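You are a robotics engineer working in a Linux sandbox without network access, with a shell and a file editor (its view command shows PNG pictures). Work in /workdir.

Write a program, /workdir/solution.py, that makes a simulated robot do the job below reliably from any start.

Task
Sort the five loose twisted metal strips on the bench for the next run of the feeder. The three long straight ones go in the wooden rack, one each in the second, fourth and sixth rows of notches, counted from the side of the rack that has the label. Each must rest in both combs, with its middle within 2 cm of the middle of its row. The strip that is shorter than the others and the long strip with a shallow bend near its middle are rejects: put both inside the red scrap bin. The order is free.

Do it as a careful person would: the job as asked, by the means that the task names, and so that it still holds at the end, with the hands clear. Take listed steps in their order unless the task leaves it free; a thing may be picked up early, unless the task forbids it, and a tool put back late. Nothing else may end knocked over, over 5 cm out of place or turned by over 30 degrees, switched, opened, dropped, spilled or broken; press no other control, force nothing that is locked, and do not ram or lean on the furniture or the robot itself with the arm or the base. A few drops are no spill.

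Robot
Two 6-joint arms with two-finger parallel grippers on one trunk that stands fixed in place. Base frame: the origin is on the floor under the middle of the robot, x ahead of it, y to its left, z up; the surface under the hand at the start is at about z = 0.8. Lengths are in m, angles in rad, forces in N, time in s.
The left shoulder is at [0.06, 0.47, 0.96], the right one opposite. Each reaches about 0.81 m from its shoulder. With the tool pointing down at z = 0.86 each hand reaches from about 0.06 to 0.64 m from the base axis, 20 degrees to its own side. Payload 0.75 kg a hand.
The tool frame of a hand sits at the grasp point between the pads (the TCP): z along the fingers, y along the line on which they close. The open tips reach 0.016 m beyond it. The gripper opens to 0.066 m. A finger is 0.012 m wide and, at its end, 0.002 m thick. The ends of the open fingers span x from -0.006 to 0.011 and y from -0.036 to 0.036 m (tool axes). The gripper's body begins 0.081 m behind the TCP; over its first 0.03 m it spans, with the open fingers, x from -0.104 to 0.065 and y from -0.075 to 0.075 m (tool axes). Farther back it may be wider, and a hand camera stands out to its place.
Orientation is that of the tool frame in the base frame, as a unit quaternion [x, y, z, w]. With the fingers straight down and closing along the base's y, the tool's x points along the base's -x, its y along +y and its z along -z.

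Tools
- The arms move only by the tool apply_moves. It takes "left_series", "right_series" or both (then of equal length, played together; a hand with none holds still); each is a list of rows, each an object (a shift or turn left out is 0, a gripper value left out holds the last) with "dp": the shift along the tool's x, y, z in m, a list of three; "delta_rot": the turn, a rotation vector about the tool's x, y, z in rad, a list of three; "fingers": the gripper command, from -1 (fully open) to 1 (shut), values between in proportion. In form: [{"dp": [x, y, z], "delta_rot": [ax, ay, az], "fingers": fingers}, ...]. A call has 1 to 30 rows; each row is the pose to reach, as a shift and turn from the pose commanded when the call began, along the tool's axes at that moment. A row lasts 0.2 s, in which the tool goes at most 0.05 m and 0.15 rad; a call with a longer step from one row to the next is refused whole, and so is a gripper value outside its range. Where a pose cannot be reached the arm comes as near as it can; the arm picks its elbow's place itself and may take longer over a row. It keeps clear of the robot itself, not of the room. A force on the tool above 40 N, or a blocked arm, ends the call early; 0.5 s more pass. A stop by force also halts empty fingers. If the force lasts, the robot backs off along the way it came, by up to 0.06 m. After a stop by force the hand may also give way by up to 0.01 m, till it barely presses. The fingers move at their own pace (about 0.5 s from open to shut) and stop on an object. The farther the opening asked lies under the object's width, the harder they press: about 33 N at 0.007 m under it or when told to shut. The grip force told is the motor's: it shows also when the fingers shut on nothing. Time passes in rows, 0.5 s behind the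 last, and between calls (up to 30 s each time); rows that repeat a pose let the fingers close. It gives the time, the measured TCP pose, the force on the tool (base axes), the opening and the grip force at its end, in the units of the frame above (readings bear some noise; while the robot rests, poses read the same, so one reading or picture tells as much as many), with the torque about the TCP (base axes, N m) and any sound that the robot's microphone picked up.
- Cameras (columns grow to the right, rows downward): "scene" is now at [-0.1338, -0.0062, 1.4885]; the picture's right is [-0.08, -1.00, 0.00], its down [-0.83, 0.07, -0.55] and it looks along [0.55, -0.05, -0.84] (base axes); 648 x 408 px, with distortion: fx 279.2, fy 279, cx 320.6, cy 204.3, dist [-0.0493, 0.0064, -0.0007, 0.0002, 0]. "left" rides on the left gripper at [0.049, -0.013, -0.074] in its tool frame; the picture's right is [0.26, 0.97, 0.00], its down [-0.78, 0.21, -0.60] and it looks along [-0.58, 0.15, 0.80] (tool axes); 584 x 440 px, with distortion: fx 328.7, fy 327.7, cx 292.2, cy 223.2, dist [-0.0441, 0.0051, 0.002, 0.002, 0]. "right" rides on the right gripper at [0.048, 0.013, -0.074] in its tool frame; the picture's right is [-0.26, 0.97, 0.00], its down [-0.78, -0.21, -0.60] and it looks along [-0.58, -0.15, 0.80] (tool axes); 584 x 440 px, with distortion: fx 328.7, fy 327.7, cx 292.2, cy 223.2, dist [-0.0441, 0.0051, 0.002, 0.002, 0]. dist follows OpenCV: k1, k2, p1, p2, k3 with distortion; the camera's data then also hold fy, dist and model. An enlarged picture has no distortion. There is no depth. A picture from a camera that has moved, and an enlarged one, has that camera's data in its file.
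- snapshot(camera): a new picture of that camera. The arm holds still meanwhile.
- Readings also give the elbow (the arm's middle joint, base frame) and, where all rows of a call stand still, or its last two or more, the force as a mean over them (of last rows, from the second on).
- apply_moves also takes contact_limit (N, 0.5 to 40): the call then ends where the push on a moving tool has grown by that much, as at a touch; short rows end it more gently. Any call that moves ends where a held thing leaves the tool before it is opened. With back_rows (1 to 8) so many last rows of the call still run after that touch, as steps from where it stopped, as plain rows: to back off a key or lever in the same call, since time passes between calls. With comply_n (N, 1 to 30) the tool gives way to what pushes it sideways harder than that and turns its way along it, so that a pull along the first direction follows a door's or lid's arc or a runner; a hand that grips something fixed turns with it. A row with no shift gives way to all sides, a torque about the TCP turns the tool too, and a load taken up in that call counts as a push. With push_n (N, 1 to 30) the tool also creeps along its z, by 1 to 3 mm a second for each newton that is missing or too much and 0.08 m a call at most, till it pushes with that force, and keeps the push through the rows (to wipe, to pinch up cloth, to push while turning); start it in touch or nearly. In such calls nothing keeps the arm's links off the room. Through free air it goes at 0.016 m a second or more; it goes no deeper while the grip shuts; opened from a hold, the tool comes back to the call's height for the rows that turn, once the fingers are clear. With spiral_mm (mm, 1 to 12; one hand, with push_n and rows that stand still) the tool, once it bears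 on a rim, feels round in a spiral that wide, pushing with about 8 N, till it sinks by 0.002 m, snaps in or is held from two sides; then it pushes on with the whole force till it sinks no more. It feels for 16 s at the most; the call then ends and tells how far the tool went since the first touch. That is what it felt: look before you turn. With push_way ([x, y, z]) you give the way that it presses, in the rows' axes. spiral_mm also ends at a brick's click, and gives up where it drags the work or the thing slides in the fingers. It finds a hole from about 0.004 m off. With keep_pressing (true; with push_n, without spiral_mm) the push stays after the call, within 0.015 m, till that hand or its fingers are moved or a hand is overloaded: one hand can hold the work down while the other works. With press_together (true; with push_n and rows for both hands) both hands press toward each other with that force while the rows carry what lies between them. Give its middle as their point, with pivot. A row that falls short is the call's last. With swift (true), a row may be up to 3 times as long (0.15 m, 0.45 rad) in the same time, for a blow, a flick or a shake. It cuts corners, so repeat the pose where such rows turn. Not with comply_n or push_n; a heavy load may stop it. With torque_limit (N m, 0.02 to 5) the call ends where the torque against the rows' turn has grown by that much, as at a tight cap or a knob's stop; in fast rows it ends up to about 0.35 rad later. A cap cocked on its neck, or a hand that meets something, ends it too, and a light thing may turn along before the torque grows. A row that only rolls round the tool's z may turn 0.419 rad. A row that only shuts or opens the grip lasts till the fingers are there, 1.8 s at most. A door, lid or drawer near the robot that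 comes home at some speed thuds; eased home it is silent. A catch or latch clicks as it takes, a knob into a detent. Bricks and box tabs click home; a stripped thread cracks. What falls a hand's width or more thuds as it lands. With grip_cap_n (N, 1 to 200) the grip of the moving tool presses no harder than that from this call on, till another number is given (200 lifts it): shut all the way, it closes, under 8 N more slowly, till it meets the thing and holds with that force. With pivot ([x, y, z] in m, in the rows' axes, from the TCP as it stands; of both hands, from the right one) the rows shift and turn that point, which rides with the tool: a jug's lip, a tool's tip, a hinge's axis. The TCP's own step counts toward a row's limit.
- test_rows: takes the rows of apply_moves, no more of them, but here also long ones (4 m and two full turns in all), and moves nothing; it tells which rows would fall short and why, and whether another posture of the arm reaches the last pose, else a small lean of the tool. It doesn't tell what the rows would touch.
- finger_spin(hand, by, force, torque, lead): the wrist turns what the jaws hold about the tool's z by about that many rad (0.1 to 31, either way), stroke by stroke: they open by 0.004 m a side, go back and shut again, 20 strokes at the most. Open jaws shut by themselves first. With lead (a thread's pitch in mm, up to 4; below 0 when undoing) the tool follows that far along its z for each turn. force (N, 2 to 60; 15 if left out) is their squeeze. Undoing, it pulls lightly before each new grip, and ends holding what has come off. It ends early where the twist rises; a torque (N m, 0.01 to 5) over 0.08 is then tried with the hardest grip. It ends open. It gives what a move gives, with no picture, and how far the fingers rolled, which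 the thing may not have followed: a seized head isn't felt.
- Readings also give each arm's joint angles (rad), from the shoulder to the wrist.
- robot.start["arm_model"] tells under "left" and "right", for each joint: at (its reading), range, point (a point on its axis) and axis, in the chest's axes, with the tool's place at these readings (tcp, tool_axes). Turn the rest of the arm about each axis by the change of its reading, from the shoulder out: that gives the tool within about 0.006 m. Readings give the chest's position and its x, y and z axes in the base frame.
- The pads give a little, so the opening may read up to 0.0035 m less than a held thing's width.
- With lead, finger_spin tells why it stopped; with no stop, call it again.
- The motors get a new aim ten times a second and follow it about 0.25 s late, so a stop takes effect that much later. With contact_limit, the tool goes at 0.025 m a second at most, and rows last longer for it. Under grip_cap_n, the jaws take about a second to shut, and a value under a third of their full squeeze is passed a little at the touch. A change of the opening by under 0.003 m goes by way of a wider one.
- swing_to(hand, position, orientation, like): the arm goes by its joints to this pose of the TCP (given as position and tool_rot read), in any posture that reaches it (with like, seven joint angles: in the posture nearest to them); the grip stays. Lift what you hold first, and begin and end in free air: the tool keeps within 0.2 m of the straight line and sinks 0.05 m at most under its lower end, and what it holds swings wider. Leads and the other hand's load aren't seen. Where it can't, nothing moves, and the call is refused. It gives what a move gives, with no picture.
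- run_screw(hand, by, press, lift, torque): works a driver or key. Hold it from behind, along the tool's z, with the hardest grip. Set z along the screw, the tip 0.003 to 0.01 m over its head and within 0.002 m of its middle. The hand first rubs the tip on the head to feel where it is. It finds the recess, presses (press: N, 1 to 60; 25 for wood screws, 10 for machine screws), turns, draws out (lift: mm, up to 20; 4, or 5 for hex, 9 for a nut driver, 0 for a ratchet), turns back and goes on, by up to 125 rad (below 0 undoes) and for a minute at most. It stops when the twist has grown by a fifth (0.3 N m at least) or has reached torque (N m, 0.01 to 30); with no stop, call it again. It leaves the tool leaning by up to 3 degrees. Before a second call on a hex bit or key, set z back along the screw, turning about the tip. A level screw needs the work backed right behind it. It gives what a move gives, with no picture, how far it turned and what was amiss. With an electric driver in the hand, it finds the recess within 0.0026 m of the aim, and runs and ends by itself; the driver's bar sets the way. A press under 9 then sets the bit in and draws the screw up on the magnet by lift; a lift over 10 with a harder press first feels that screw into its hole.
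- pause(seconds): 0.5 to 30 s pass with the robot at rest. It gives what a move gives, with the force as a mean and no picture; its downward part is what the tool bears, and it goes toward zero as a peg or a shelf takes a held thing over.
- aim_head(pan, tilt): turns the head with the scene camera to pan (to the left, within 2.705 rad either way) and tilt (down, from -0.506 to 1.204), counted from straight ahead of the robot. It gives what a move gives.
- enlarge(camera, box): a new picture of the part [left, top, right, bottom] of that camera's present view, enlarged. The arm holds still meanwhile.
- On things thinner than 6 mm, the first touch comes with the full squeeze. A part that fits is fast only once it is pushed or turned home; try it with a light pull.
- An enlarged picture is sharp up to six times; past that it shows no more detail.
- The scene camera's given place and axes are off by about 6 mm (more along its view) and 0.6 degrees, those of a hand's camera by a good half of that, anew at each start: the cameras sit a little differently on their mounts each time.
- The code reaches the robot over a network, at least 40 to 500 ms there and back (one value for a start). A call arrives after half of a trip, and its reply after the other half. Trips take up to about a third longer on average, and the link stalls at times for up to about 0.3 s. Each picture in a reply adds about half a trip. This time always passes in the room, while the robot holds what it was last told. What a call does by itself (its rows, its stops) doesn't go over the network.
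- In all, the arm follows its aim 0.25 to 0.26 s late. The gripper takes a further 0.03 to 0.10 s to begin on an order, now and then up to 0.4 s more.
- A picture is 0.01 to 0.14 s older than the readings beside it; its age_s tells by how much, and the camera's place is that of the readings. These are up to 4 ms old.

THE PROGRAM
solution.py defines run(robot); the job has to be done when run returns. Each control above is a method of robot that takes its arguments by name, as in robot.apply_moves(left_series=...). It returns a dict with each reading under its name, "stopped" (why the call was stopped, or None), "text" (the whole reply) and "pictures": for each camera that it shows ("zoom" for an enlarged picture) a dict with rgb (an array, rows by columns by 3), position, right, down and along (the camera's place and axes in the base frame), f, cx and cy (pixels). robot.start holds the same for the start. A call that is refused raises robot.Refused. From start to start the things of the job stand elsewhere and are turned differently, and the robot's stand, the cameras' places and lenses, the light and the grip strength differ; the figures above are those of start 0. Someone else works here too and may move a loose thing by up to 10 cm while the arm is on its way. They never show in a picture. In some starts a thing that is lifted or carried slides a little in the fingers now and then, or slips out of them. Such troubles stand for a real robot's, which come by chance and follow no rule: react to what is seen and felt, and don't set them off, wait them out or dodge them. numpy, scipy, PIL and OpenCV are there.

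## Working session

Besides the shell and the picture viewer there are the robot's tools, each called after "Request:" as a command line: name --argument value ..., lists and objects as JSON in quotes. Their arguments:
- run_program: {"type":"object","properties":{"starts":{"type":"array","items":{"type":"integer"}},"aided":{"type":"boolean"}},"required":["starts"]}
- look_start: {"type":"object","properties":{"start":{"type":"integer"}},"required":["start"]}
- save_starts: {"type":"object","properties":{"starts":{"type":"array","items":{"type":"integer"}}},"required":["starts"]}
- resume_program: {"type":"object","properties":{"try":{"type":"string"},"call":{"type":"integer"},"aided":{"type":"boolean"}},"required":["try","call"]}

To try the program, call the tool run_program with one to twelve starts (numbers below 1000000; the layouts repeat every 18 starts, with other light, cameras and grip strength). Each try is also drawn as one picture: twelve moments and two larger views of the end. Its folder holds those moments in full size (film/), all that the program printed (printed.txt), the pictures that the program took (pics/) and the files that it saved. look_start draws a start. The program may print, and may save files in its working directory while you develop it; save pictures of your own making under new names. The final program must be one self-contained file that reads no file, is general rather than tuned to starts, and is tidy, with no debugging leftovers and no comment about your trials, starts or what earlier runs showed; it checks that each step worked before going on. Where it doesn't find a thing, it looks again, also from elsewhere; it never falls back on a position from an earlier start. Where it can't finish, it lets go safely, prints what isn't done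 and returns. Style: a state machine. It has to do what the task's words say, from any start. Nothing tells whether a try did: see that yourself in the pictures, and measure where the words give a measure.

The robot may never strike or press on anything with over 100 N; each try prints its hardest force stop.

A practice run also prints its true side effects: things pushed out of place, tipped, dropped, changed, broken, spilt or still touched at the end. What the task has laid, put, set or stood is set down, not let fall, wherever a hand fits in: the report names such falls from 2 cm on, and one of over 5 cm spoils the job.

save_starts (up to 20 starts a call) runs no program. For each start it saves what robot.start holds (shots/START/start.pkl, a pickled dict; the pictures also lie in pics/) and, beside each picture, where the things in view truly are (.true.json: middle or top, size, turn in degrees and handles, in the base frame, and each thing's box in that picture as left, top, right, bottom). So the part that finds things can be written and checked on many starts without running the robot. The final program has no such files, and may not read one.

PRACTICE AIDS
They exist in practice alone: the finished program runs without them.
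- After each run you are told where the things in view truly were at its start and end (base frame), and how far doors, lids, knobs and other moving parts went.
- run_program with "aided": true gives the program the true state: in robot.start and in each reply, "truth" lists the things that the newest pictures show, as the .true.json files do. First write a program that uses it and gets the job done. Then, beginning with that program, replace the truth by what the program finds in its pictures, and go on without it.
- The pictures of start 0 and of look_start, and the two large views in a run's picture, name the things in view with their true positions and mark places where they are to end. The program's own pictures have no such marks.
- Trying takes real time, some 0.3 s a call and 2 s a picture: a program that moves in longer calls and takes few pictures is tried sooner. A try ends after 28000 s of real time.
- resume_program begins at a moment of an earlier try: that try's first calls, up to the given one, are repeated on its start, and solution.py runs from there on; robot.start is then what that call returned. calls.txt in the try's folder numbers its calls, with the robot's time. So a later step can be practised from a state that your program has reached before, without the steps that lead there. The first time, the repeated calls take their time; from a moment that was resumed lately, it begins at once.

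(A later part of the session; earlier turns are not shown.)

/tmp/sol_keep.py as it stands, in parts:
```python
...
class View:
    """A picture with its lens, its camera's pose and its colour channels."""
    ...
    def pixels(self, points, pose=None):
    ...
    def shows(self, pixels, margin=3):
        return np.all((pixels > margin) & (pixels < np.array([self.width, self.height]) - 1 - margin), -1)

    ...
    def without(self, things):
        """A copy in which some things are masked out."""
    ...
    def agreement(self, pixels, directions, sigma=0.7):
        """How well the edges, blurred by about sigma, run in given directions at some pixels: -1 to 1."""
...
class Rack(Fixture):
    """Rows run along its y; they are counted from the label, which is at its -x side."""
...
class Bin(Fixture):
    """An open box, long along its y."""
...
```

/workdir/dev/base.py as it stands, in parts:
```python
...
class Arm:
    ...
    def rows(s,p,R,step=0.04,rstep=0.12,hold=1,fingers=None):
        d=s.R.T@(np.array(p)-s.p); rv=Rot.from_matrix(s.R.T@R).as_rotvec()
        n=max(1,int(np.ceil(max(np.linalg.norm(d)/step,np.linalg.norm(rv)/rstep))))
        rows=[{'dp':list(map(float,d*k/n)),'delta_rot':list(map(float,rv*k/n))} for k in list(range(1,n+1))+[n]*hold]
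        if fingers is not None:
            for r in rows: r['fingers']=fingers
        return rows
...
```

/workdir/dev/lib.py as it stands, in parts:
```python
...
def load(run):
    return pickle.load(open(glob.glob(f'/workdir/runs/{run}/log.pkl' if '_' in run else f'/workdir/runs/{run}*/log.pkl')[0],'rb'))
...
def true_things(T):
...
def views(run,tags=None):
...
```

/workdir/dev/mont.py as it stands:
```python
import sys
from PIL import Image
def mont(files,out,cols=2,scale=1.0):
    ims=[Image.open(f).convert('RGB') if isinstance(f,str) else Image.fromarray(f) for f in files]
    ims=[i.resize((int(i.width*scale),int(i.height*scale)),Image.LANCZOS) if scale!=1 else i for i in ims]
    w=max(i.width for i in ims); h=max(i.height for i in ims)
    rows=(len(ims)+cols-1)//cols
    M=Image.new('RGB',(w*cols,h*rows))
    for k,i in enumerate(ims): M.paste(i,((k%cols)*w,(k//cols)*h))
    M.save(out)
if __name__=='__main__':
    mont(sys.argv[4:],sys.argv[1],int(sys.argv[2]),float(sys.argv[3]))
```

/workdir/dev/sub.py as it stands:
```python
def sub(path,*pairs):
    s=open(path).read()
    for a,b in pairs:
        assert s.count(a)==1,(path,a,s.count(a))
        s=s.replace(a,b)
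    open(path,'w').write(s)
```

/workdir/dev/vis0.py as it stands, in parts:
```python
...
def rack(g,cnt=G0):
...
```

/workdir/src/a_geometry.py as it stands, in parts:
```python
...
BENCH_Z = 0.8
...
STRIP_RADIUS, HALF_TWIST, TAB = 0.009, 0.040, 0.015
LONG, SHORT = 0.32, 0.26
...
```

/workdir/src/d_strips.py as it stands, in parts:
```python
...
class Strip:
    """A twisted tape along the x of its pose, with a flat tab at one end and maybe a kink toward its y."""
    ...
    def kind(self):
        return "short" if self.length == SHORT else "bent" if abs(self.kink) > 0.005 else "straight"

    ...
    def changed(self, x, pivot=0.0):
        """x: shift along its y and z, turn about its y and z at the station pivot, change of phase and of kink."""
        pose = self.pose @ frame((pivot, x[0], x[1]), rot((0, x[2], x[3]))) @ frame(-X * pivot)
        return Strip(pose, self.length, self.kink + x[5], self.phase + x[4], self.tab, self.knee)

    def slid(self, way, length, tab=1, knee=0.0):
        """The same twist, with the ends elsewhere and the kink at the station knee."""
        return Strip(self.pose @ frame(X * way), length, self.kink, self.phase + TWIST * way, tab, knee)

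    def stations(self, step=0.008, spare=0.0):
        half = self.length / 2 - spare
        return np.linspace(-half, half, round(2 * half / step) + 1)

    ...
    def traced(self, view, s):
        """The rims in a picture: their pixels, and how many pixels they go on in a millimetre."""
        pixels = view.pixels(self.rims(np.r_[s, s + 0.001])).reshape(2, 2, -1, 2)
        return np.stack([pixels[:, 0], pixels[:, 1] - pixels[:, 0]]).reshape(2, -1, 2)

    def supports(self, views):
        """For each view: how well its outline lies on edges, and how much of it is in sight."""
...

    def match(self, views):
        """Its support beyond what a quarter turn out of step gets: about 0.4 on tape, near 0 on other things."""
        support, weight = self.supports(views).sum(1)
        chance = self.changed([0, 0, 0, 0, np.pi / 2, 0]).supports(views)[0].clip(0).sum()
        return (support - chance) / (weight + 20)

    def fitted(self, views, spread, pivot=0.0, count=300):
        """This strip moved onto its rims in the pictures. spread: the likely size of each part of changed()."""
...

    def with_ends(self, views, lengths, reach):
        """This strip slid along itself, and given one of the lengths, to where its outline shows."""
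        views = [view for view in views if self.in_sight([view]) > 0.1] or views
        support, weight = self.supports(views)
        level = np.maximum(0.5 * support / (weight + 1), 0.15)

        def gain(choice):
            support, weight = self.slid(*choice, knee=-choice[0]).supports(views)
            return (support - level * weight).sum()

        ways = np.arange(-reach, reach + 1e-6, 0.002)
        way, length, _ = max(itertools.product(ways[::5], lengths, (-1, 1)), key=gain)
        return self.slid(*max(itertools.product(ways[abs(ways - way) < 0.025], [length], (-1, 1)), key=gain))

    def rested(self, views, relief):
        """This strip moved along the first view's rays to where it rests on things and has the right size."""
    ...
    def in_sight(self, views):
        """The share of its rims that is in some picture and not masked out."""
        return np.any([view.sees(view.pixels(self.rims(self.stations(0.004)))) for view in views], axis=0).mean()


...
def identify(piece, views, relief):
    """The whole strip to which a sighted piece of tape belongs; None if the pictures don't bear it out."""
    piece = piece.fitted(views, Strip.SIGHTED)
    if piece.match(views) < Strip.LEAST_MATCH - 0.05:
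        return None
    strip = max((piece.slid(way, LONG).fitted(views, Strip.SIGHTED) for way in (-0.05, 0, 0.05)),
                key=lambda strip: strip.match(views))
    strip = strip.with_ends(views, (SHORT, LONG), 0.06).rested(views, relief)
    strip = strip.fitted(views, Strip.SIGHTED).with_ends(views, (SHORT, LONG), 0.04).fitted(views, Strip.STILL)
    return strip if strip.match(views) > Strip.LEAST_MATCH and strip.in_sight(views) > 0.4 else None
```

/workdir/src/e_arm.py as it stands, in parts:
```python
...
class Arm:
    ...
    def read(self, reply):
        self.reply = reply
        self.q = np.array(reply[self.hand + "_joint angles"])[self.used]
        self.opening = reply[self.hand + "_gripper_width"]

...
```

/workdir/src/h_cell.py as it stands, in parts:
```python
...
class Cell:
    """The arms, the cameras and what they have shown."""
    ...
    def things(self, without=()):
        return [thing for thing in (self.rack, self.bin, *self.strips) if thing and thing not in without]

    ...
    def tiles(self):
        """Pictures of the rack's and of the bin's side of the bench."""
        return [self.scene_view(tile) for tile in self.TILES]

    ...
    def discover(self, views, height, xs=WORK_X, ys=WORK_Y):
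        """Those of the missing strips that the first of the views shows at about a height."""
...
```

View /tmp/k1.png

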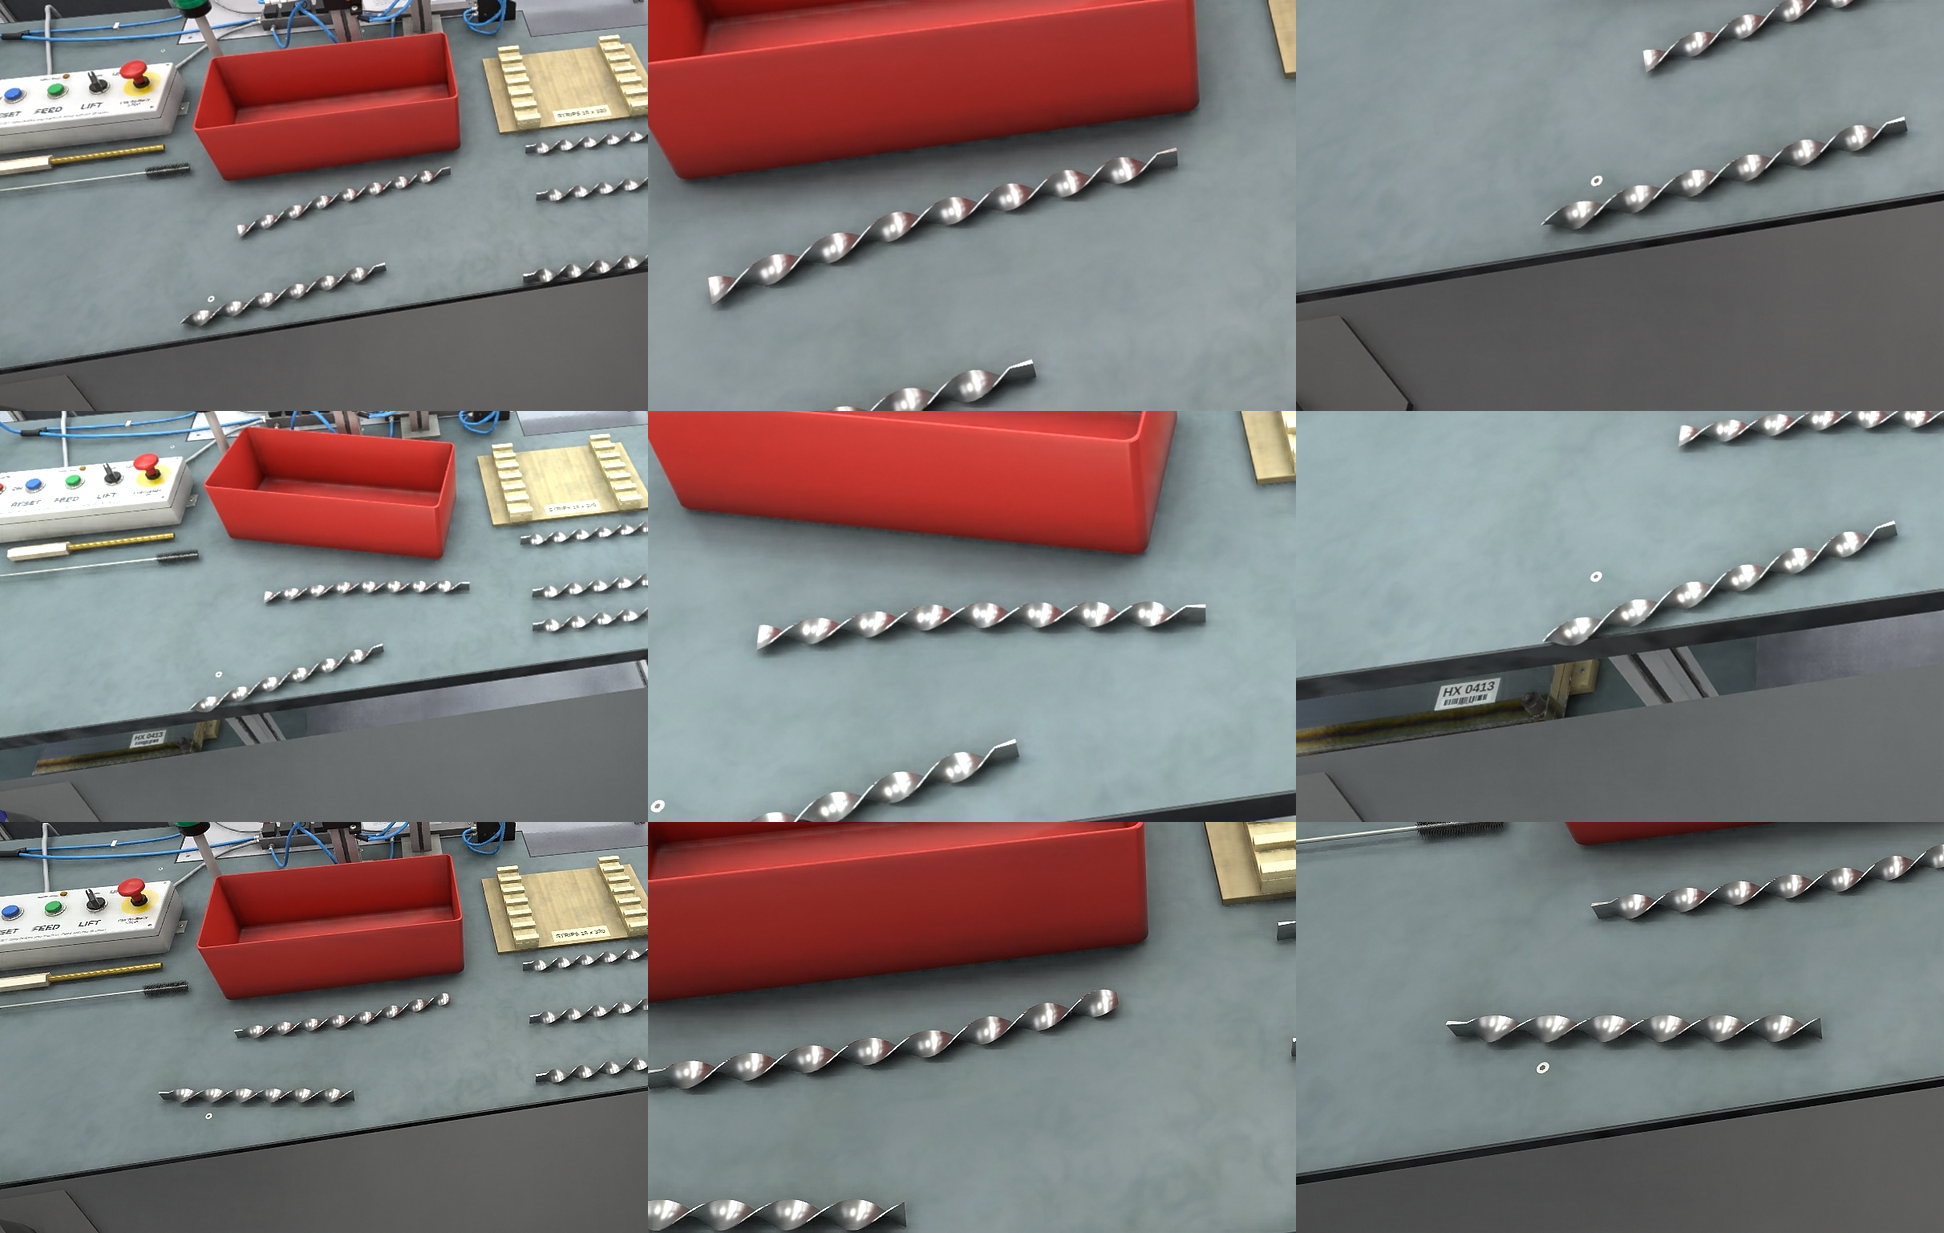

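```bash
cd /workdir && ls runs | tr '\n' ' '; nproc; cat > dev/k2.py <<'E'
# any truth motion of strips/bin/rack not near the tool
exec(open('/workdir/dev/lib.py').read())
import os
for d in sorted(glob.glob('/workdir/runs/01[0-9]_*'))+sorted(glob.glob('/workdir/runs/00[89]_*')):
    if not os.path.exists(d+'/log.pkl'): continue
    log=pickle.load(open(d+'/log.pkl','rb')); seen={}
    out=[]
    for i,(n,k,r) in enumerate(log):
        if not r.get('truth') or not r.get('pictures'): continue
        for t in r['truth']:
            if 'centre' not in t: continue
            key=t.get('id',t['name']); c=np.array(t['centre'])
            if t['name']=='twisted metal strip':
                old=seen.setdefault(key,[])
                if i>0 and abs(c[2]-.809)<.002 and len(old)>=3 and min(np.linalg.norm(c-o) for o in old)>.004: out.append((i,t['name'],c))
                if not old or min(np.linalg.norm(c-o) for o in old)>.004: old.append(c)
            else:
                if key in seen and np.linalg.norm(c-seen[key])>.006 and ('twisted' not in key or abs(c[2]-.809)<.002): out.append((i,key,c-seen[key]))
                seen[key]=c
    print(os.path.basename(d),out)
E
OMP_NUM_THREADS=1 python dev/k2.py
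```

```text
002_start0 003_start1 003_start3 003_start7 004_start0 004_start7 005_start0 006_start1 006_start17 007_start1 007_start17 007_start9 008_start0 009_start1 009_start16 009_start3 009_start9 010_start1 011_start1 012_start1 012_start16 013_start20 013_start22 013_start3 013_start41 013_start60 013_start79 014_start101 014_start1010 014_start1111 014_start1212 014_start202 014_start303 014_start404 014_start505 014_start606 014_start707 014_start808 014_start909 2
013_start20 []
013_start22 []
013_start3 []
013_start41 []
013_start60 []
013_start79 []
014_start101 []
014_start1010 []
014_start1111 []
014_start1212 []
014_start202 []
014_start303 [(266, 'wooden strip rack', array([0.007, 0.001, 0.   ]))]
014_start404 []
014_start505 [(179, 'red scrap bin', array([ 0.01 , -0.003,  0.   ]))]
014_start606 []
014_start707 []
014_start808 []
014_start909 []
008_start0 []
009_start1 [(309, 'wooden strip rack', array([0.016, 0.   , 0.   ]))]
009_start16 [(299, 'wooden strip rack', array([0.007, 0.001, 0.   ]))]
009_start3 [(235, 'wooden strip rack', array([0.002, 0.019, 0.   ])), (295, 'wooden strip rack', array([ 0.011, -0.003,  0.   ])), (461, 'twisted metal strip', array([ 0.328, -0.279,  0.809])), (1330, 'wooden strip rack', array([0.016, 0.002, 0.   ])), (1344, 'wooden strip rack', array([ 0.012, -0.001,  0.   ]))]
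009_start9 []
```

```bash
cd /workdir && cat > dev/k3.py <<'E'
# cache of the first survey's views
exec(open('/workdir/dev/lib.py').read())
import os
out={}
for d in sorted(glob.glob('/workdir/runs/01[3-9]_*'))+sorted(glob.glob('/workdir/runs/009_*')):
    n=os.path.basename(d); V=views(n); k=[i for i,v in enumerate(V) if v.tag=='survey'][0]
    S_=list(itertools.takewhile(lambda v:v.tag=='survey',V[k:]))
    T=[t for t in load(n)[0][2]['truth'] if 'twisted' in t['name']]
    out[n]=([dict(p={a:b for a,b in v.picture.items() if a!='truth'},pose=v.pose,tint=v.bench_tint,cov=v.covered,rack=v.rack.place,bin=v.bin.place) for v in S_],T)
    print(n,len(S_),len(T))
pickle.dump(out,open('/tmp/surveys.pkl','wb'))
E
cat > dev/k4.py <<'E'
exec(open('/workdir/dev/lib.py').read())
D=pickle.load(open('/tmp/surveys.pkl','rb'))
def mk(d):
    v=View(d['p'],d['pose'],d['tint']); v.covered=d['cov']; return v
def err(s,T):
    t=min(T,key=lambda t:np.linalg.norm((s.middle-t['centre'])*[1,.3,1])); e=(s.middle-t['centre'])*1e3
    ok=s.kind[:2]=={'tw':'st'}.get(t['name'][:2],t['name'][:2]) and abs(e[1])<8 and abs(e[2])<4
    return f"{t['name'][:2]}:{s.kind[:2]}{e[1]:+.0f}k{abs(s.kink)*1e3:.0f}"+('' if ok else '!!')
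def one(n):
    V,T=D[n]; c=Cell.__new__(Cell); c.rack,c.bin=Rack(V[0]['rack']),Bin(V[0]['bin']); c.loose,c.racked,c.binned=[],{},[]
    V=[mk(d) for d in V]; tiles=[v.without([c.bin]) for v in V[:2]]; t0=time.time(); a=[];b=[]
    for order in(tiles,tiles[::-1]):
        for s in c.discover(order,BENCH_Z+.015):
            a.append(err(s,T)); z=min(V[2:],key=lambda v:np.linalg.norm(v.pixels(s.middle)-(324,205)))
            s=note(s,[z]); b.append(err(s,T)); c.loose.append(s)
    return f"{n[9:]} {' '.join(a)} | {' '.join(b)} {time.time()-t0:.0f}s"
def note(strip,views):
    return strip.measured(views) if hasattr(strip,'measured') else strip.fitted(views, Strip.SIGHTED).with_ends(views, (SHORT, LONG), 0.04).fitted(views, Strip.STILL)
if __name__=='__main__':
    import multiprocessing as mp
    cv2.setNumThreads(1)
    for x in mp.Pool(2).imap(one,[n for n in D if len(sys.argv)<2 or n[9:] in sys.argv[1:]]): print(x,flush=True)
E
export OMP_NUM_THREADS=1; python dev/k3.py | tr '\n' ';'; python dev/k4.py
```

```text
013_start20 7 5;013_start22 7 5;013_start3 7 5;013_start41 7 5;013_start60 7 5;013_start79 7 5;014_start101 7 5;014_start1010 7 5;014_start1111 7 5;014_start1212 7 5;014_start202 7 5;014_start303 7 5;014_start404 7 5;014_start505 7 5;014_start606 7 5;014_start707 7 5;014_start808 7 5;014_start909 7 5;009_start1 7 5;009_start16 7 5;009_start3 7 5;009_start9 7 5;20 tw:st-1k0 tw:st+1k0 tw:st-0k0 sh:sh-33k0!! be:be+2k11 | tw:st-1k0 tw:st-1k0 tw:st-0k0 sh:sh+0k0 be:be+2k9 16s
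22 tw:st+1k0 tw:st+0k0 tw:st+1k0 be:be+1k9 sh:sh+3k1 | tw:st-1k0 tw:st+0k0 tw:st-1k0 be:be-1k11 sh:sh+1k0 13s
3 tw:st+0k0 tw:st+2k0 tw:st+1k1 be:be+5k11 sh:sh+2k1 | tw:st+0k0 tw:st-0k0 tw:st+1k0 be:be+3k9 sh:sh+2k0 13s
41 tw:st+2k0 tw:st+2k0 tw:st+4k0 sh:st-0k1!! be:be+5k11 | tw:st+0k0 tw:st+2k0 tw:st+2k0 sh:sh+2k0 be:be+5k9 15s
60 tw:st+1k0 tw:st+2k1 tw:st+1k1 be:be+4k11 sh:sh+2k0 | tw:st+1k0 tw:st+2k0 tw:st+1k0 be:be+4k9 sh:sh+2k0 21s
79 tw:st-0k0 tw:st+0k0 tw:st+0k0 sh:sh-2k1 be:be-2k10 | tw:st-0k0 tw:st-2k0 tw:st+0k0 sh:sh-1k0 be:be-2k10 23s
101 tw:st-1k1 tw:st+0k0 tw:st+0k1 be:sh-26k4!! sh:be+58k7!! | tw:st-1k0 tw:st+0k0 tw:st+0k0 be:sh-28k6!! sh:st+29k2!! 19s
1010 tw:st+2k0 tw:st+1k1 tw:st+1k0 sh:st-4k0!! be:be+5k10 | tw:st-0k0 tw:st+1k0 tw:st+1k0 sh:sh+0k1 be:be+5k9 20s
1111 tw:st+0k0 tw:st+3k1 tw:st+2k1 be:be+4k11 sh:sh+3k0 | tw:st+0k0 tw:st+3k0 tw:st+2k0 be:be+4k9 sh:sh+3k0 19s
1212 tw:st+2k0 tw:st+3k0 tw:st+3k0 be:sh-65k6!! sh:sh+4k0 | tw:st+2k0 tw:st+3k0 tw:st+3k0 be:sh-28k9!! sh:sh+4k0 22s
202 be:be+1k9 tw:st+1k1 tw:st-1k0 tw:st+1k0 sh:sh+3k1 | be:be-0k10 tw:st+1k0 tw:st-1k0 tw:st+1k0 sh:sh-1k0 18s
303 tw:st+3k0 tw:st+2k1 tw:st+4k0 be:be+5k11 sh:sh+3k0 | tw:st+3k0 tw:st+2k0 tw:st+2k0 be:be+5k9 sh:sh+3k0 15s
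404 tw:st-2k0 tw:st-2k0 tw:st-0k0 be:be-1k11 sh:sh-0k1 | tw:st-2k0 tw:st-2k0 tw:st-2k0 be:be-1k10 sh:sh-2k0 18s
505 tw:st+3k0 tw:st+3k0 tw:st+3k0 be:be+5k10 sh:sh+4k1 | tw:st+3k0 tw:st+3k0 tw:st+3k0 be:be+5k9 sh:sh+4k0 18s
606 tw:st-6k0 tw:st-6k0 tw:st-8k0 be:be-6k11 sh:sh-7k0 | tw:st-8k0 tw:st-6k0 tw:st-8k0 be:be-6k9 sh:sh-7k0 17s
707 tw:st+3k0 tw:st+3k0 tw:st+3k0 sh:st-3k1!! be:be+3k12 | tw:st+1k0 tw:st+3k0 tw:st+3k0 sh:sh+2k0 be:be+3k10 15s
808 tw:st-3k1 tw:st-2k1 tw:st-4k0 sh:sh-3k0 be:be-2k11 | tw:st-3k0 tw:st-4k0 tw:st-4k0 sh:sh-3k0 be:be-4k10 15s
909 tw:st-1k0 tw:st-2k0 tw:st-2k0 be:be-2k10 sh:st+58k1!! | tw:st-3k0 tw:st-2k0 tw:st-2k0 be:be-2k10 sh:st+27k0!! 23s
1 tw:st-3k1 tw:st-3k0 tw:st-4k0 be:be+0k11 sh:sh-1k1 | tw:st-3k0 tw:st-3k0 tw:st-4k0 be:be+0k9 sh:sh-3k0 20s
16 tw:st+1k0 tw:st+2k1 sh:sh+1k0 tw:st+1k1 be:be+4k11 | tw:st+1k0 tw:st+2k0 sh:sh+1k0 tw:st+1k0 be:be+4k9 15s
3 tw:st+0k1 tw:st+2k1 tw:st+1k1 be:be+5k11 sh:sh+1k0 | tw:st+0k0 tw:st-0k0 tw:st+1k0 be:be+3k9 sh:sh+1k0 15s
9 tw:st+0k0 tw:st-1k0 tw:st-1k0 be:be-1k9 sh:st+59k1!! | tw:st-2k0 tw:st-1k0 tw:st-1k0 be:be-2k10 sh:st+59k0!! 19s
```

```bash
cd /workdir && cp -r src bak/src3 && cat > dev/k5.py <<'E'
exec(open('/workdir/dev/k4.py').read().split("if __name__")[0])
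from PIL import Image
ims=[]
for n,name in (('014_start101','sh'),('014_start101','be'),('014_start909','sh'),('009_start9','sh'),('013_start41','sh'),('014_start1212','be')):
    V,T=D[n]; V=[mk(d) for d in V]; t=[t for t in T if t['name'][:2]==name][0]
    s=true_things([t])[2][0]
    for v in (V[1],min(V[2:],key=lambda v:np.linalg.norm(v.pixels(s.middle)-(324,205)))):
        f=max((s.changed([0,0,0,0,p,k-s.kink]).fitted([v],Strip.SIGHTED) for p in np.arange(4)*np.pi/4 for k in ((-.011,.011) if name=='be' else (0,))),key=lambda s:s.match([v]))
        L=Strip(f.pose,.5,f.kink,f.phase); st=np.arange(-.24,.24,.002)+.001; rows=[]
        for q in (L,L.changed([0,0,0,0,np.pi/2,0])):
            px,d=q.traced(v,st); rows.append(v.agreement(px[None],d)[0].reshape(2,-1,10).mean((0,2)))
        print(n[9:],name,f'{f.match([v]):.2f}',' '.join(f'{x*100:3.0f}' for x in rows[0])); print('           ',' '.join(f'{x*100:3.0f}' for x in rows[1]))
E
OMP_NUM_THREADS=1 python dev/k5.py
```

```text
101 sh 0.43  -2   0   1   0  -1  -4  37  49  44  47  41  49  45  49  49  47  45  47  18   3   3   7   5  31
              2   2  -2   1  -1   7  11 -24  12 -24  17 -20  11 -18  19 -18  15 -24 -12   1   3   2  10   8
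101 sh 0.48   0   0   0   0  -1   5  48  53  51  52  48  50  50  54  49  50  48  53  20   1   0   4   2  35
              0   0   0   0  -2   4  19 -24  13 -26  14 -23  19 -22  16 -24  24 -27  -3   1   4   2  22  11
101 be 0.39   1   4   9   1  27  58  23  57  28  52  32  47  36  50  29  53  42  53  40  45  -3   0   1  -1
              2   2  -0   8  36 -21   2 -22   2 -15   3 -15   9 -12  13 -10  12  -6   7 -10  -3   0   1  -1
101 be 0.46  -0   2   5   1  37  66  36  66  35  58  37  45  38  33  37  57  46  64  47  49  -4  -1   0   0
              4   1   2   2  25  -8   3  -7   4  -6   2  -4   5  -8   4  -5   6  -2   5  -5   1   1   0   0
909 sh 0.45   0   0  -1  -0  -5  -2  42  51  44  53  44  55  45  55  51  55  50  60  15   7  32  55  13   8
             -1   1  -0  -2   2  10  14 -19   6 -17  20 -12  14 -10  20  -7  10  -5  10  24  29  21  17  17
909 sh 0.50   0   0   0  -0  -1   1  50  59  52  57  54  58  57  57  57  54  57  56  18  -1  18  51   8   4
              0   0   0   0  -1   5  19 -19  13 -18  17 -14  19 -10  18  -9  11  -8   2  14  26   9   5  12
9 sh 0.44  -1   0   1   0  -4  -2  48  51  47  52  48  54  51  53  50  53  50  63  19   6  27  58  14  12
             -0   1   1  -3   1  10  20 -17  15 -16  14 -10  18  -7  18  -4  14  -1  11  21  36  12   7  21
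9 sh 0.48   0   0   0  -0  -1   2  52  57  55  56  55  56  56  57  57  55  54  62  25  -0  15  53  14   5
              0   0   0   0  -1   5  19 -15  15 -12  18 -12  19  -9  21  -7  20  -8   4  16  30   4   3  14
41 sh 0.39  -1  20  19  10  10  42  40  44  31  50  33  48  33  52  35  53  30  57  19   3   0   0  -0   0
              1   1  22  27  36  -3  30 -29  17 -26  21 -22  21 -22  21 -24  21 -25 -12  -3  -0  -0  -1   0
41 sh 0.47  -0   5  11   3   4  34  44  54  42  58  45  59  41  61  40  65  38  65  27   0   0  -2  -1   1
             -0   2  17  19  31  -3  22 -23   5 -22   4 -17   8 -17  10 -16  11 -15 -12   0   0   0  -1   0
1212 be 0.38   3  -0   2   8  31  55  38  59  36  57  31  59  36  41  31  54  31  56  22  34  -0   4   4  -0
              1  -1   5   9  21 -14  16 -19  12 -18  15 -19  17 -21   8 -18  10 -23  18 -29  -5   8   2  -3
1212 be 0.43   0   0   0   3  21  68  39  68  38  68  34  65  40  20  36  44  36  65  36  34  -0   2   2  -0
              0   0   0   3   6 -16  11 -19  12 -16  12 -13  12  -8  11  -5   7  -4  10 -20  -2   4  -1  -2
```

```bash
cd /workdir && cat dev/sub.py && python - <<'E'
import sys; sys.path.insert(0,'dev')
from sub import sub
sub('src/d_strips.py',
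('''    def match(self, views):
        """Its support beyond what a quarter turn out of step gets: about 0.4 on tape, near 0 on other things."""
        support, weight = self.supports(views).sum(1)
        chance = self.changed([0, 0, 0, 0, np.pi / 2, 0]).supports(views)[0].clip(0).sum()
        return (support - chance) / (weight + 20)
''','''    def chances(self, views):
        """For each view: the support that it would get a quarter turn out of step."""
        return self.changed([0, 0, 0, 0, np.pi / 2, 0]).supports(views)[0]

    def match(self, views):
        """Its support beyond chance: about 0.4 on tape, near 0 on other things."""
        support, weight = self.supports(views).sum(1)
        return (support - self.chances(views).clip(0).sum()) / (weight + 20)

    def gain(self, views, level):
        """A score that grows where it covers tape, and falls where its match is under a level."""
        support, weight = self.supports(views).sum(1)
        return support - self.chances(views).sum() - level * weight
'''),
('''    def with_ends(self, views, lengths, reach):
        """This strip slid along itself, and given one of the lengths, to where its outline shows."""
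        views = [view for view in views if self.in_sight([view]) > 0.1] or views
        support, weight = self.supports(views)
        level = np.maximum(0.5 * support / (weight + 1), 0.15)

        def gain(choice):
            support, weight = self.slid(*choice, knee=-choice[0]).supports(views)
            return (support - level * weight).sum()

        ways = np.arange(-reach, reach + 1e-6, 0.002)
        way, length, _ = max(itertools.product(ways[::5], lengths, (-1, 1)), key=gain)
        return self.slid(*max(itertools.product(ways[abs(ways - way) < 0.025], [length], (-1, 1)), key=gain))
''','''    def with_ends(self, views, reach):
        """This strip slid along itself to where its ends show."""
        level = max(self.match(views), Strip.LEAST_MATCH) / 2
        way, tab = max(itertools.product(np.arange(-reach, reach + 1e-6, 0.002), (-1, 1)),
                       key=lambda pair: self.slid(pair[0], self.length, pair[1], -pair[0]).gain(views, level))
        return self.slid(way, self.length, tab)

    def measured(self, views, ways):
        """This strip with the length, ends and kink that fit best; its middle is sought about some stations."""
        views = [view for view in views if self.in_sight([view]) > 0.1] or views
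        level = max(self.match(views), Strip.LEAST_MATCH) / 2
        choices = [self.slid(way, length).fitted(views, Strip.SIGHTED, count=150).with_ends(views, 0.024)
                   for way in ways for length in (SHORT, LONG)]
        best = max(choices, key=lambda strip: strip.gain(views, level))
        return best.fitted(views, Strip.SIGHTED).with_ends(views, 0.012).fitted(views, Strip.STILL)
'''),
('''    strip = max((piece.slid(way, LONG).fitted(views, Strip.SIGHTED) for way in (-0.05, 0, 0.05)),
                key=lambda strip: strip.match(views))
    strip = strip.with_ends(views, (SHORT, LONG), 0.06).rested(views, relief)
    strip = strip.fitted(views, Strip.SIGHTED).with_ends(views, (SHORT, LONG), 0.04).fitted(views, Strip.STILL)
''','''    strip = piece.measured(views, np.arange(-2, 3) * HALF_TWIST).rested(views, relief).measured(views, [0])
'''))
sub('dev/k4.py',("strip.measured(views)","strip.measured(views,(-.03,0,.03))"))
E
export OMP_NUM_THREADS=1; python dev/k4.py
```

```text
def sub(path,*pairs):
    s=open(path).read()
    for a,b in pairs:
        assert s.count(a)==1,(path,a,s.count(a))
        s=s.replace(a,b)
    open(path,'w').write(s)
20 tw:st-17k0!! tw:st-15k0!! tw:st-14k0!! sh:st-4k0!! be:be-20k11!! | tw:st-1k0 tw:st-1k0 tw:st-16k0!! sh:st-2k1!! be:be+1k9 43s
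22 tw:st-9k0!! tw:st-8k1!! tw:st-21k1!! be:be+3k10 sh:sh+17k0!! | tw:st-1k0 tw:st-0k0 tw:st-1k0 be:sh+29k11!! sh:sh+1k0 45s
3 tw:st-8k0 tw:st-0k0 tw:st+1k1 be:be-8k11 sh:sh+10k1!! | tw:st+0k0 tw:st-0k0 tw:st+1k0 be:be+2k9 sh:sh+2k0 42s
41 tw:st-6k0 tw:st+2k0 tw:st+2k0 sh:st-0k1!! be:be-3k11 | tw:st+0k0 tw:st+2k0 tw:st+2k0 sh:st-0k1!! be:sh-25k11!! 41s
60 tw:st-8k0 tw:st-16k0!! tw:st-7k1 be:sh-30k11!! sh:sh+4k1 | tw:st+0k0 tw:st+2k0 tw:st+1k0 be:be-2k10 sh:sh+2k0 42s
79 tw:st-8k0!! tw:st-2k0 tw:st+0k1 sh:sh+2k1 be:be+2k10 | tw:st-0k0 tw:st-2k0 tw:st-2k0 sh:sh-1k0 be:be+0k10 40s
101 tw:st-11k0!! tw:st-8k0 tw:st-2k0 be:be+17k10!! sh:sh+1k1 | tw:st-11k0!! tw:st-2k0 tw:st-2k0 be:sh+30k11!! sh:sh+1k0 45s
1010 tw:st-8k0!! tw:st-13k0!! tw:st-12k0!! sh:st-2k0!! be:be-16k11!! | tw:st-0k0 tw:st+1k0 tw:st-12k0!! sh:sh-7k0 be:be-18k11!! 46s
1111 tw:st-8k0 tw:sh+15k0!! tw:st+2k1 be:sh-32k12!! sh:sh-42k2!! | tw:st+0k0 tw:st+1k0 tw:st+2k0 be:sh-26k11!! sh:sh+3k0 34s
1212 tw:st-14k1!! tw:st-7k0 tw:st-11k1!! be:sh-29k11!! sh:sh+4k0 | tw:st+2k0 tw:st+1k0 tw:st-13k0!! be:be-3k10 sh:sh+4k0 51s
202 be:be+3k10 tw:st-15k1!! tw:st-9k1!! tw:st-7k1 sh:sh+17k0!! | be:be-0k10 tw:st-1k0 tw:st-1k0 tw:st-1k0 sh:sh-1k0 43s
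303 tw:st-5k0 tw:st-14k0!! tw:st-4k0 be:sh-27k11!! sh:sh+7k1 | tw:st+3k0 tw:st+2k0 tw:st+2k0 be:sh-25k11!! sh:sh+3k0 47s
404 tw:st-10k0!! tw:st-8k1!! tw:st-16k0!! be:sh-33k12!! sh:sh+2k1 | tw:st-2k0 tw:st-2k0 tw:st-4k0 be:sh-29k11!! sh:sh-0k0 47s
505 tw:st-5k0 tw:st-11k0!! tw:st-5k0 be:sh-30k11!! sh:sh+6k1 | tw:st+3k0 tw:st-13k0!! tw:st+3k0 be:sh-30k11!! sh:sh+4k0 40s
606 tw:st-8k0 tw:st-14k0!! tw:st-8k0 be:sh-54k10!! sh:sh+5k1 | tw:st-8k0 tw:st-6k0 tw:st-8k0 be:sh-36k11!! sh:sh-5k0 48s
707 tw:st-7k0 tw:sh+17k0!! tw:st-5k1 sh:st-3k1!! be:be-7k11 | tw:st+1k0 tw:st+1k0 tw:st+3k0 sh:st-0k1!! be:be+3k10 45s
808 tw:st-21k0!! tw:st-4k1 tw:st-4k0 sh:sh+5k1 be:be-8k11!! | tw:st-5k0 tw:st-4k0 tw:st-4k0 sh:sh-3k0 be:be-4k10 37s
909 tw:st-9k1!! tw:st-10k1!! tw:st-10k0!! be:be+2k9 sh:sh+13k1!! | tw:st-3k0 tw:st-2k0 tw:st-4k0 be:be-2k10 sh:sh+13k1!! 44s
1 tw:st-11k0!! tw:st-9k1!! tw:st-18k0!! be:sh-36k11!! sh:sh+1k1 | tw:st-3k0 tw:st-3k0 tw:st-4k0 be:sh-34k11!! sh:sh-3k0 43s
16 tw:st-7k1 tw:st-14k0!! sh:sh+9k1!! tw:st-15k0!! be:be-2k11 | tw:st-17k0!! tw:st-0k0 sh:sh+1k0 tw:st-15k0!! be:sh-26k11!! 41s
3 tw:st-8k0 tw:st-0k1 tw:st+1k1 be:be-8k11 sh:sh+11k1!! | tw:st+0k0 tw:st-0k0 tw:st+1k0 be:sh-29k11!! sh:sh+1k0 40s
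9 tw:st-10k1!! tw:st-9k1!! tw:st-9k1!! be:be+19k11!! sh:sh+12k1!! | tw:st-2k0 tw:st-1k0 tw:st-3k0 be:sh+29k11!! sh:sh+12k1!! 48s
```

```bash
cd /workdir && cat > dev/k5.py <<'E'
exec(open('/workdir/dev/k4.py').read().split("if __name__")[0])
ims=[]
for n,name in (('013_start41','sh'),('014_start707','sh'),('014_start505','be'),('014_start505','tw')):
    V,T=D[n]; V=[mk(d) for d in V]; t=[t for t in T if t['name'][:2]==name][0]
    s=true_things([t])[2][0]
    for v in (V[name!='tw'],min(V[2:],key=lambda v:np.linalg.norm(v.pixels(s.middle)-(324,205)))):
        f=max((s.changed([0,0,0,0,p,k-s.kink]).fitted([v],Strip.SIGHTED) for p in np.arange(4)*np.pi/4 for k in ((-.011,.011) if name=='be' else (0,))),key=lambda s:s.match([v]))
        for L in(SHORT,LONG):
            ways=np.arange(-.04,.041,.004); R=np.array([[(*f.slid(w,L,tab,-w).supports([v])[:,0],f.slid(w,L,tab,-w).chances([v])[0]) for w in ways] for tab in(-1,1)])
            print(n[9:],name,L,'w',int(R[0,0,1]),'sup',np.int32(R[...,0].max(0)),'\n                  ch',np.int32(R[...,2].min(0)))
E
OMP_NUM_THREADS=1 python dev/k5.py
```

```text
41 sh 0.26 w 245 sup [ 88  93  99  95  95  92  92  94  96  98 102  96  91  90  89  88  89  88  86  87  83] 
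                  ch [  0  -3  -3  -1  -2  -4  -2  -7 -10  -5  -5  -8  -8 -11 -12 -12 -13 -14 -13 -10 -10]
41 sh 0.32 w 298 sup [103 109 108 107 105 103 102 104 105 108 110 104 102 103 103 101  98  98 101  94  92] 
                  ch [  7   6   4   2   3   1  -1  -2  -6  -7  -8  -7  -9 -10 -10 -11 -10  -9  -6  -8 -10]
41 sh 0.26 w 347 sup [142 149 158 156 158 156 157 159 163 164 170 158 155 154 154 153 151 153 150 149 143] 
                  ch [-12 -13 -14 -12 -13 -13 -11 -17 -22 -19 -11 -19 -20 -21 -21 -23 -24 -26 -23 -21 -20]
41 sh 0.32 w 419 sup [166 174 171 176 170 169 169 168 172 173 179 173 171 169 171 170 167 168 173 161 158] 
                  ch [ -1  -2  -3  -6  -6  -9 -11 -13 -15 -18 -18 -19 -19 -20 -20 -20 -20 -19 -14 -18 -21]
707 sh 0.26 w 246 sup [ 92  98 103  99  98  95  96  97  98 102 103 103  97  95  94  92  93  91  90  91  86] 
                  ch [ 3  2  1  3  2  1  3  0 -3  1  2 -1  0 -3 -4 -5 -6 -7 -6 -2 -2]
707 sh 0.32 w 298 sup [106 114 114 113 110 108 107 107 111 113 114 108 106 107 107 104 102 101 105  98  95] 
                  ch [15 13 13 10  9 10  7  4  1  0 -1  0 -1 -2 -2 -3 -2 -1  1  0 -3]
707 sh 0.26 w 348 sup [145 152 161 162 162 160 163 163 164 170 171 172 163 162 159 160 158 160 156 156 149] 
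                  ch [ -3  -6  -6  -5  -7  -6  -4  -4 -12 -13  -4  -7 -14 -16 -17 -15 -18 -21 -18 -16 -16]
707 sh 0.32 w 421 sup [169 179 176 182 175 175 174 173 178 179 183 178 177 175 177 176 173 173 177 166 164] 
                  ch [  8   3   4   3   0  -1  -2  -4  -7 -10 -12 -11 -10 -12 -13 -13 -14 -12  -8 -12 -16]
505 be 0.26 w 234 sup [103 108 102 100 103 103 108 101 104 101 102 104  99 103 101 102 108 103  99  97  95] 
                  ch [ 2  6  0  0  2  0  2 -6 -3 -2  0  4  1  1  0 -2  2 -5 -7 -4 -4]
505 be 0.32 w 289 sup [114 115 116 120 121 119 123 125 130 132 126 127 124 123 121 118 117 115 114 114 112] 
                  ch [ 2  1  3  7  7  2  1  2  4  2 -4 -7 -6 -8 -8 -6 -6 -6 -5 -4 -6]
505 be 0.26 w 341 sup [149 160 158 153 159 160 167 159 159 160 158 161 154 156 158 158 165 160 156 152 150] 
                  ch [ 2  9  3  3  2  1  1 -5 -3 -1  4  9  4  3  1  0  3 -3 -5 -3 -1]
505 be 0.32 w 419 sup [176 175 178 182 186 185 187 190 193 203 193 191 188 188 190 187 183 180 177 174 172] 
                  ch [-1  1  4  8 10  8  4  6  5  2 -5 -5 -4 -4 -4 -1 -3 -2 -2  0 -2]
505 tw 0.26 w 226 sup [100 105 106 104 101 102 109 104 101 102  98 101 102 101 101 100 105 101 100  98  95] 
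                  ch [18 17 15 11 11  6  7 11 13 15 13 10  7  5  9  6  4  9  8 11  7]
505 tw 0.32 w 278 sup [118 120 121 120 119 117 118 119 120 131 129 124 122 125 125 120 120 117 115 113 110] 
                  ch [19 18 21 18 17 17 16 17 14 16 12  9  9  7  9  9  9  9 10  9  5]
505 tw 0.26 w 336 sup [169 180 184 181 180 178 186 178 178 182 171 176 174 178 180 177 182 176 174 174 169] 
                  ch [33 32 31 26 23 19 20 22 25 28 29 27 21 18 18 14 15 21 22 22 20]
505 tw 0.32 w 414 sup [200 203 207 205 207 205 205 209 212 227 222 217 215 217 217 212 210 206 203 200 195] 
                  ch [31 31 35 34 33 35 33 33 31 36 28 22 23 18 26 26 25 24 25 24 17]
```

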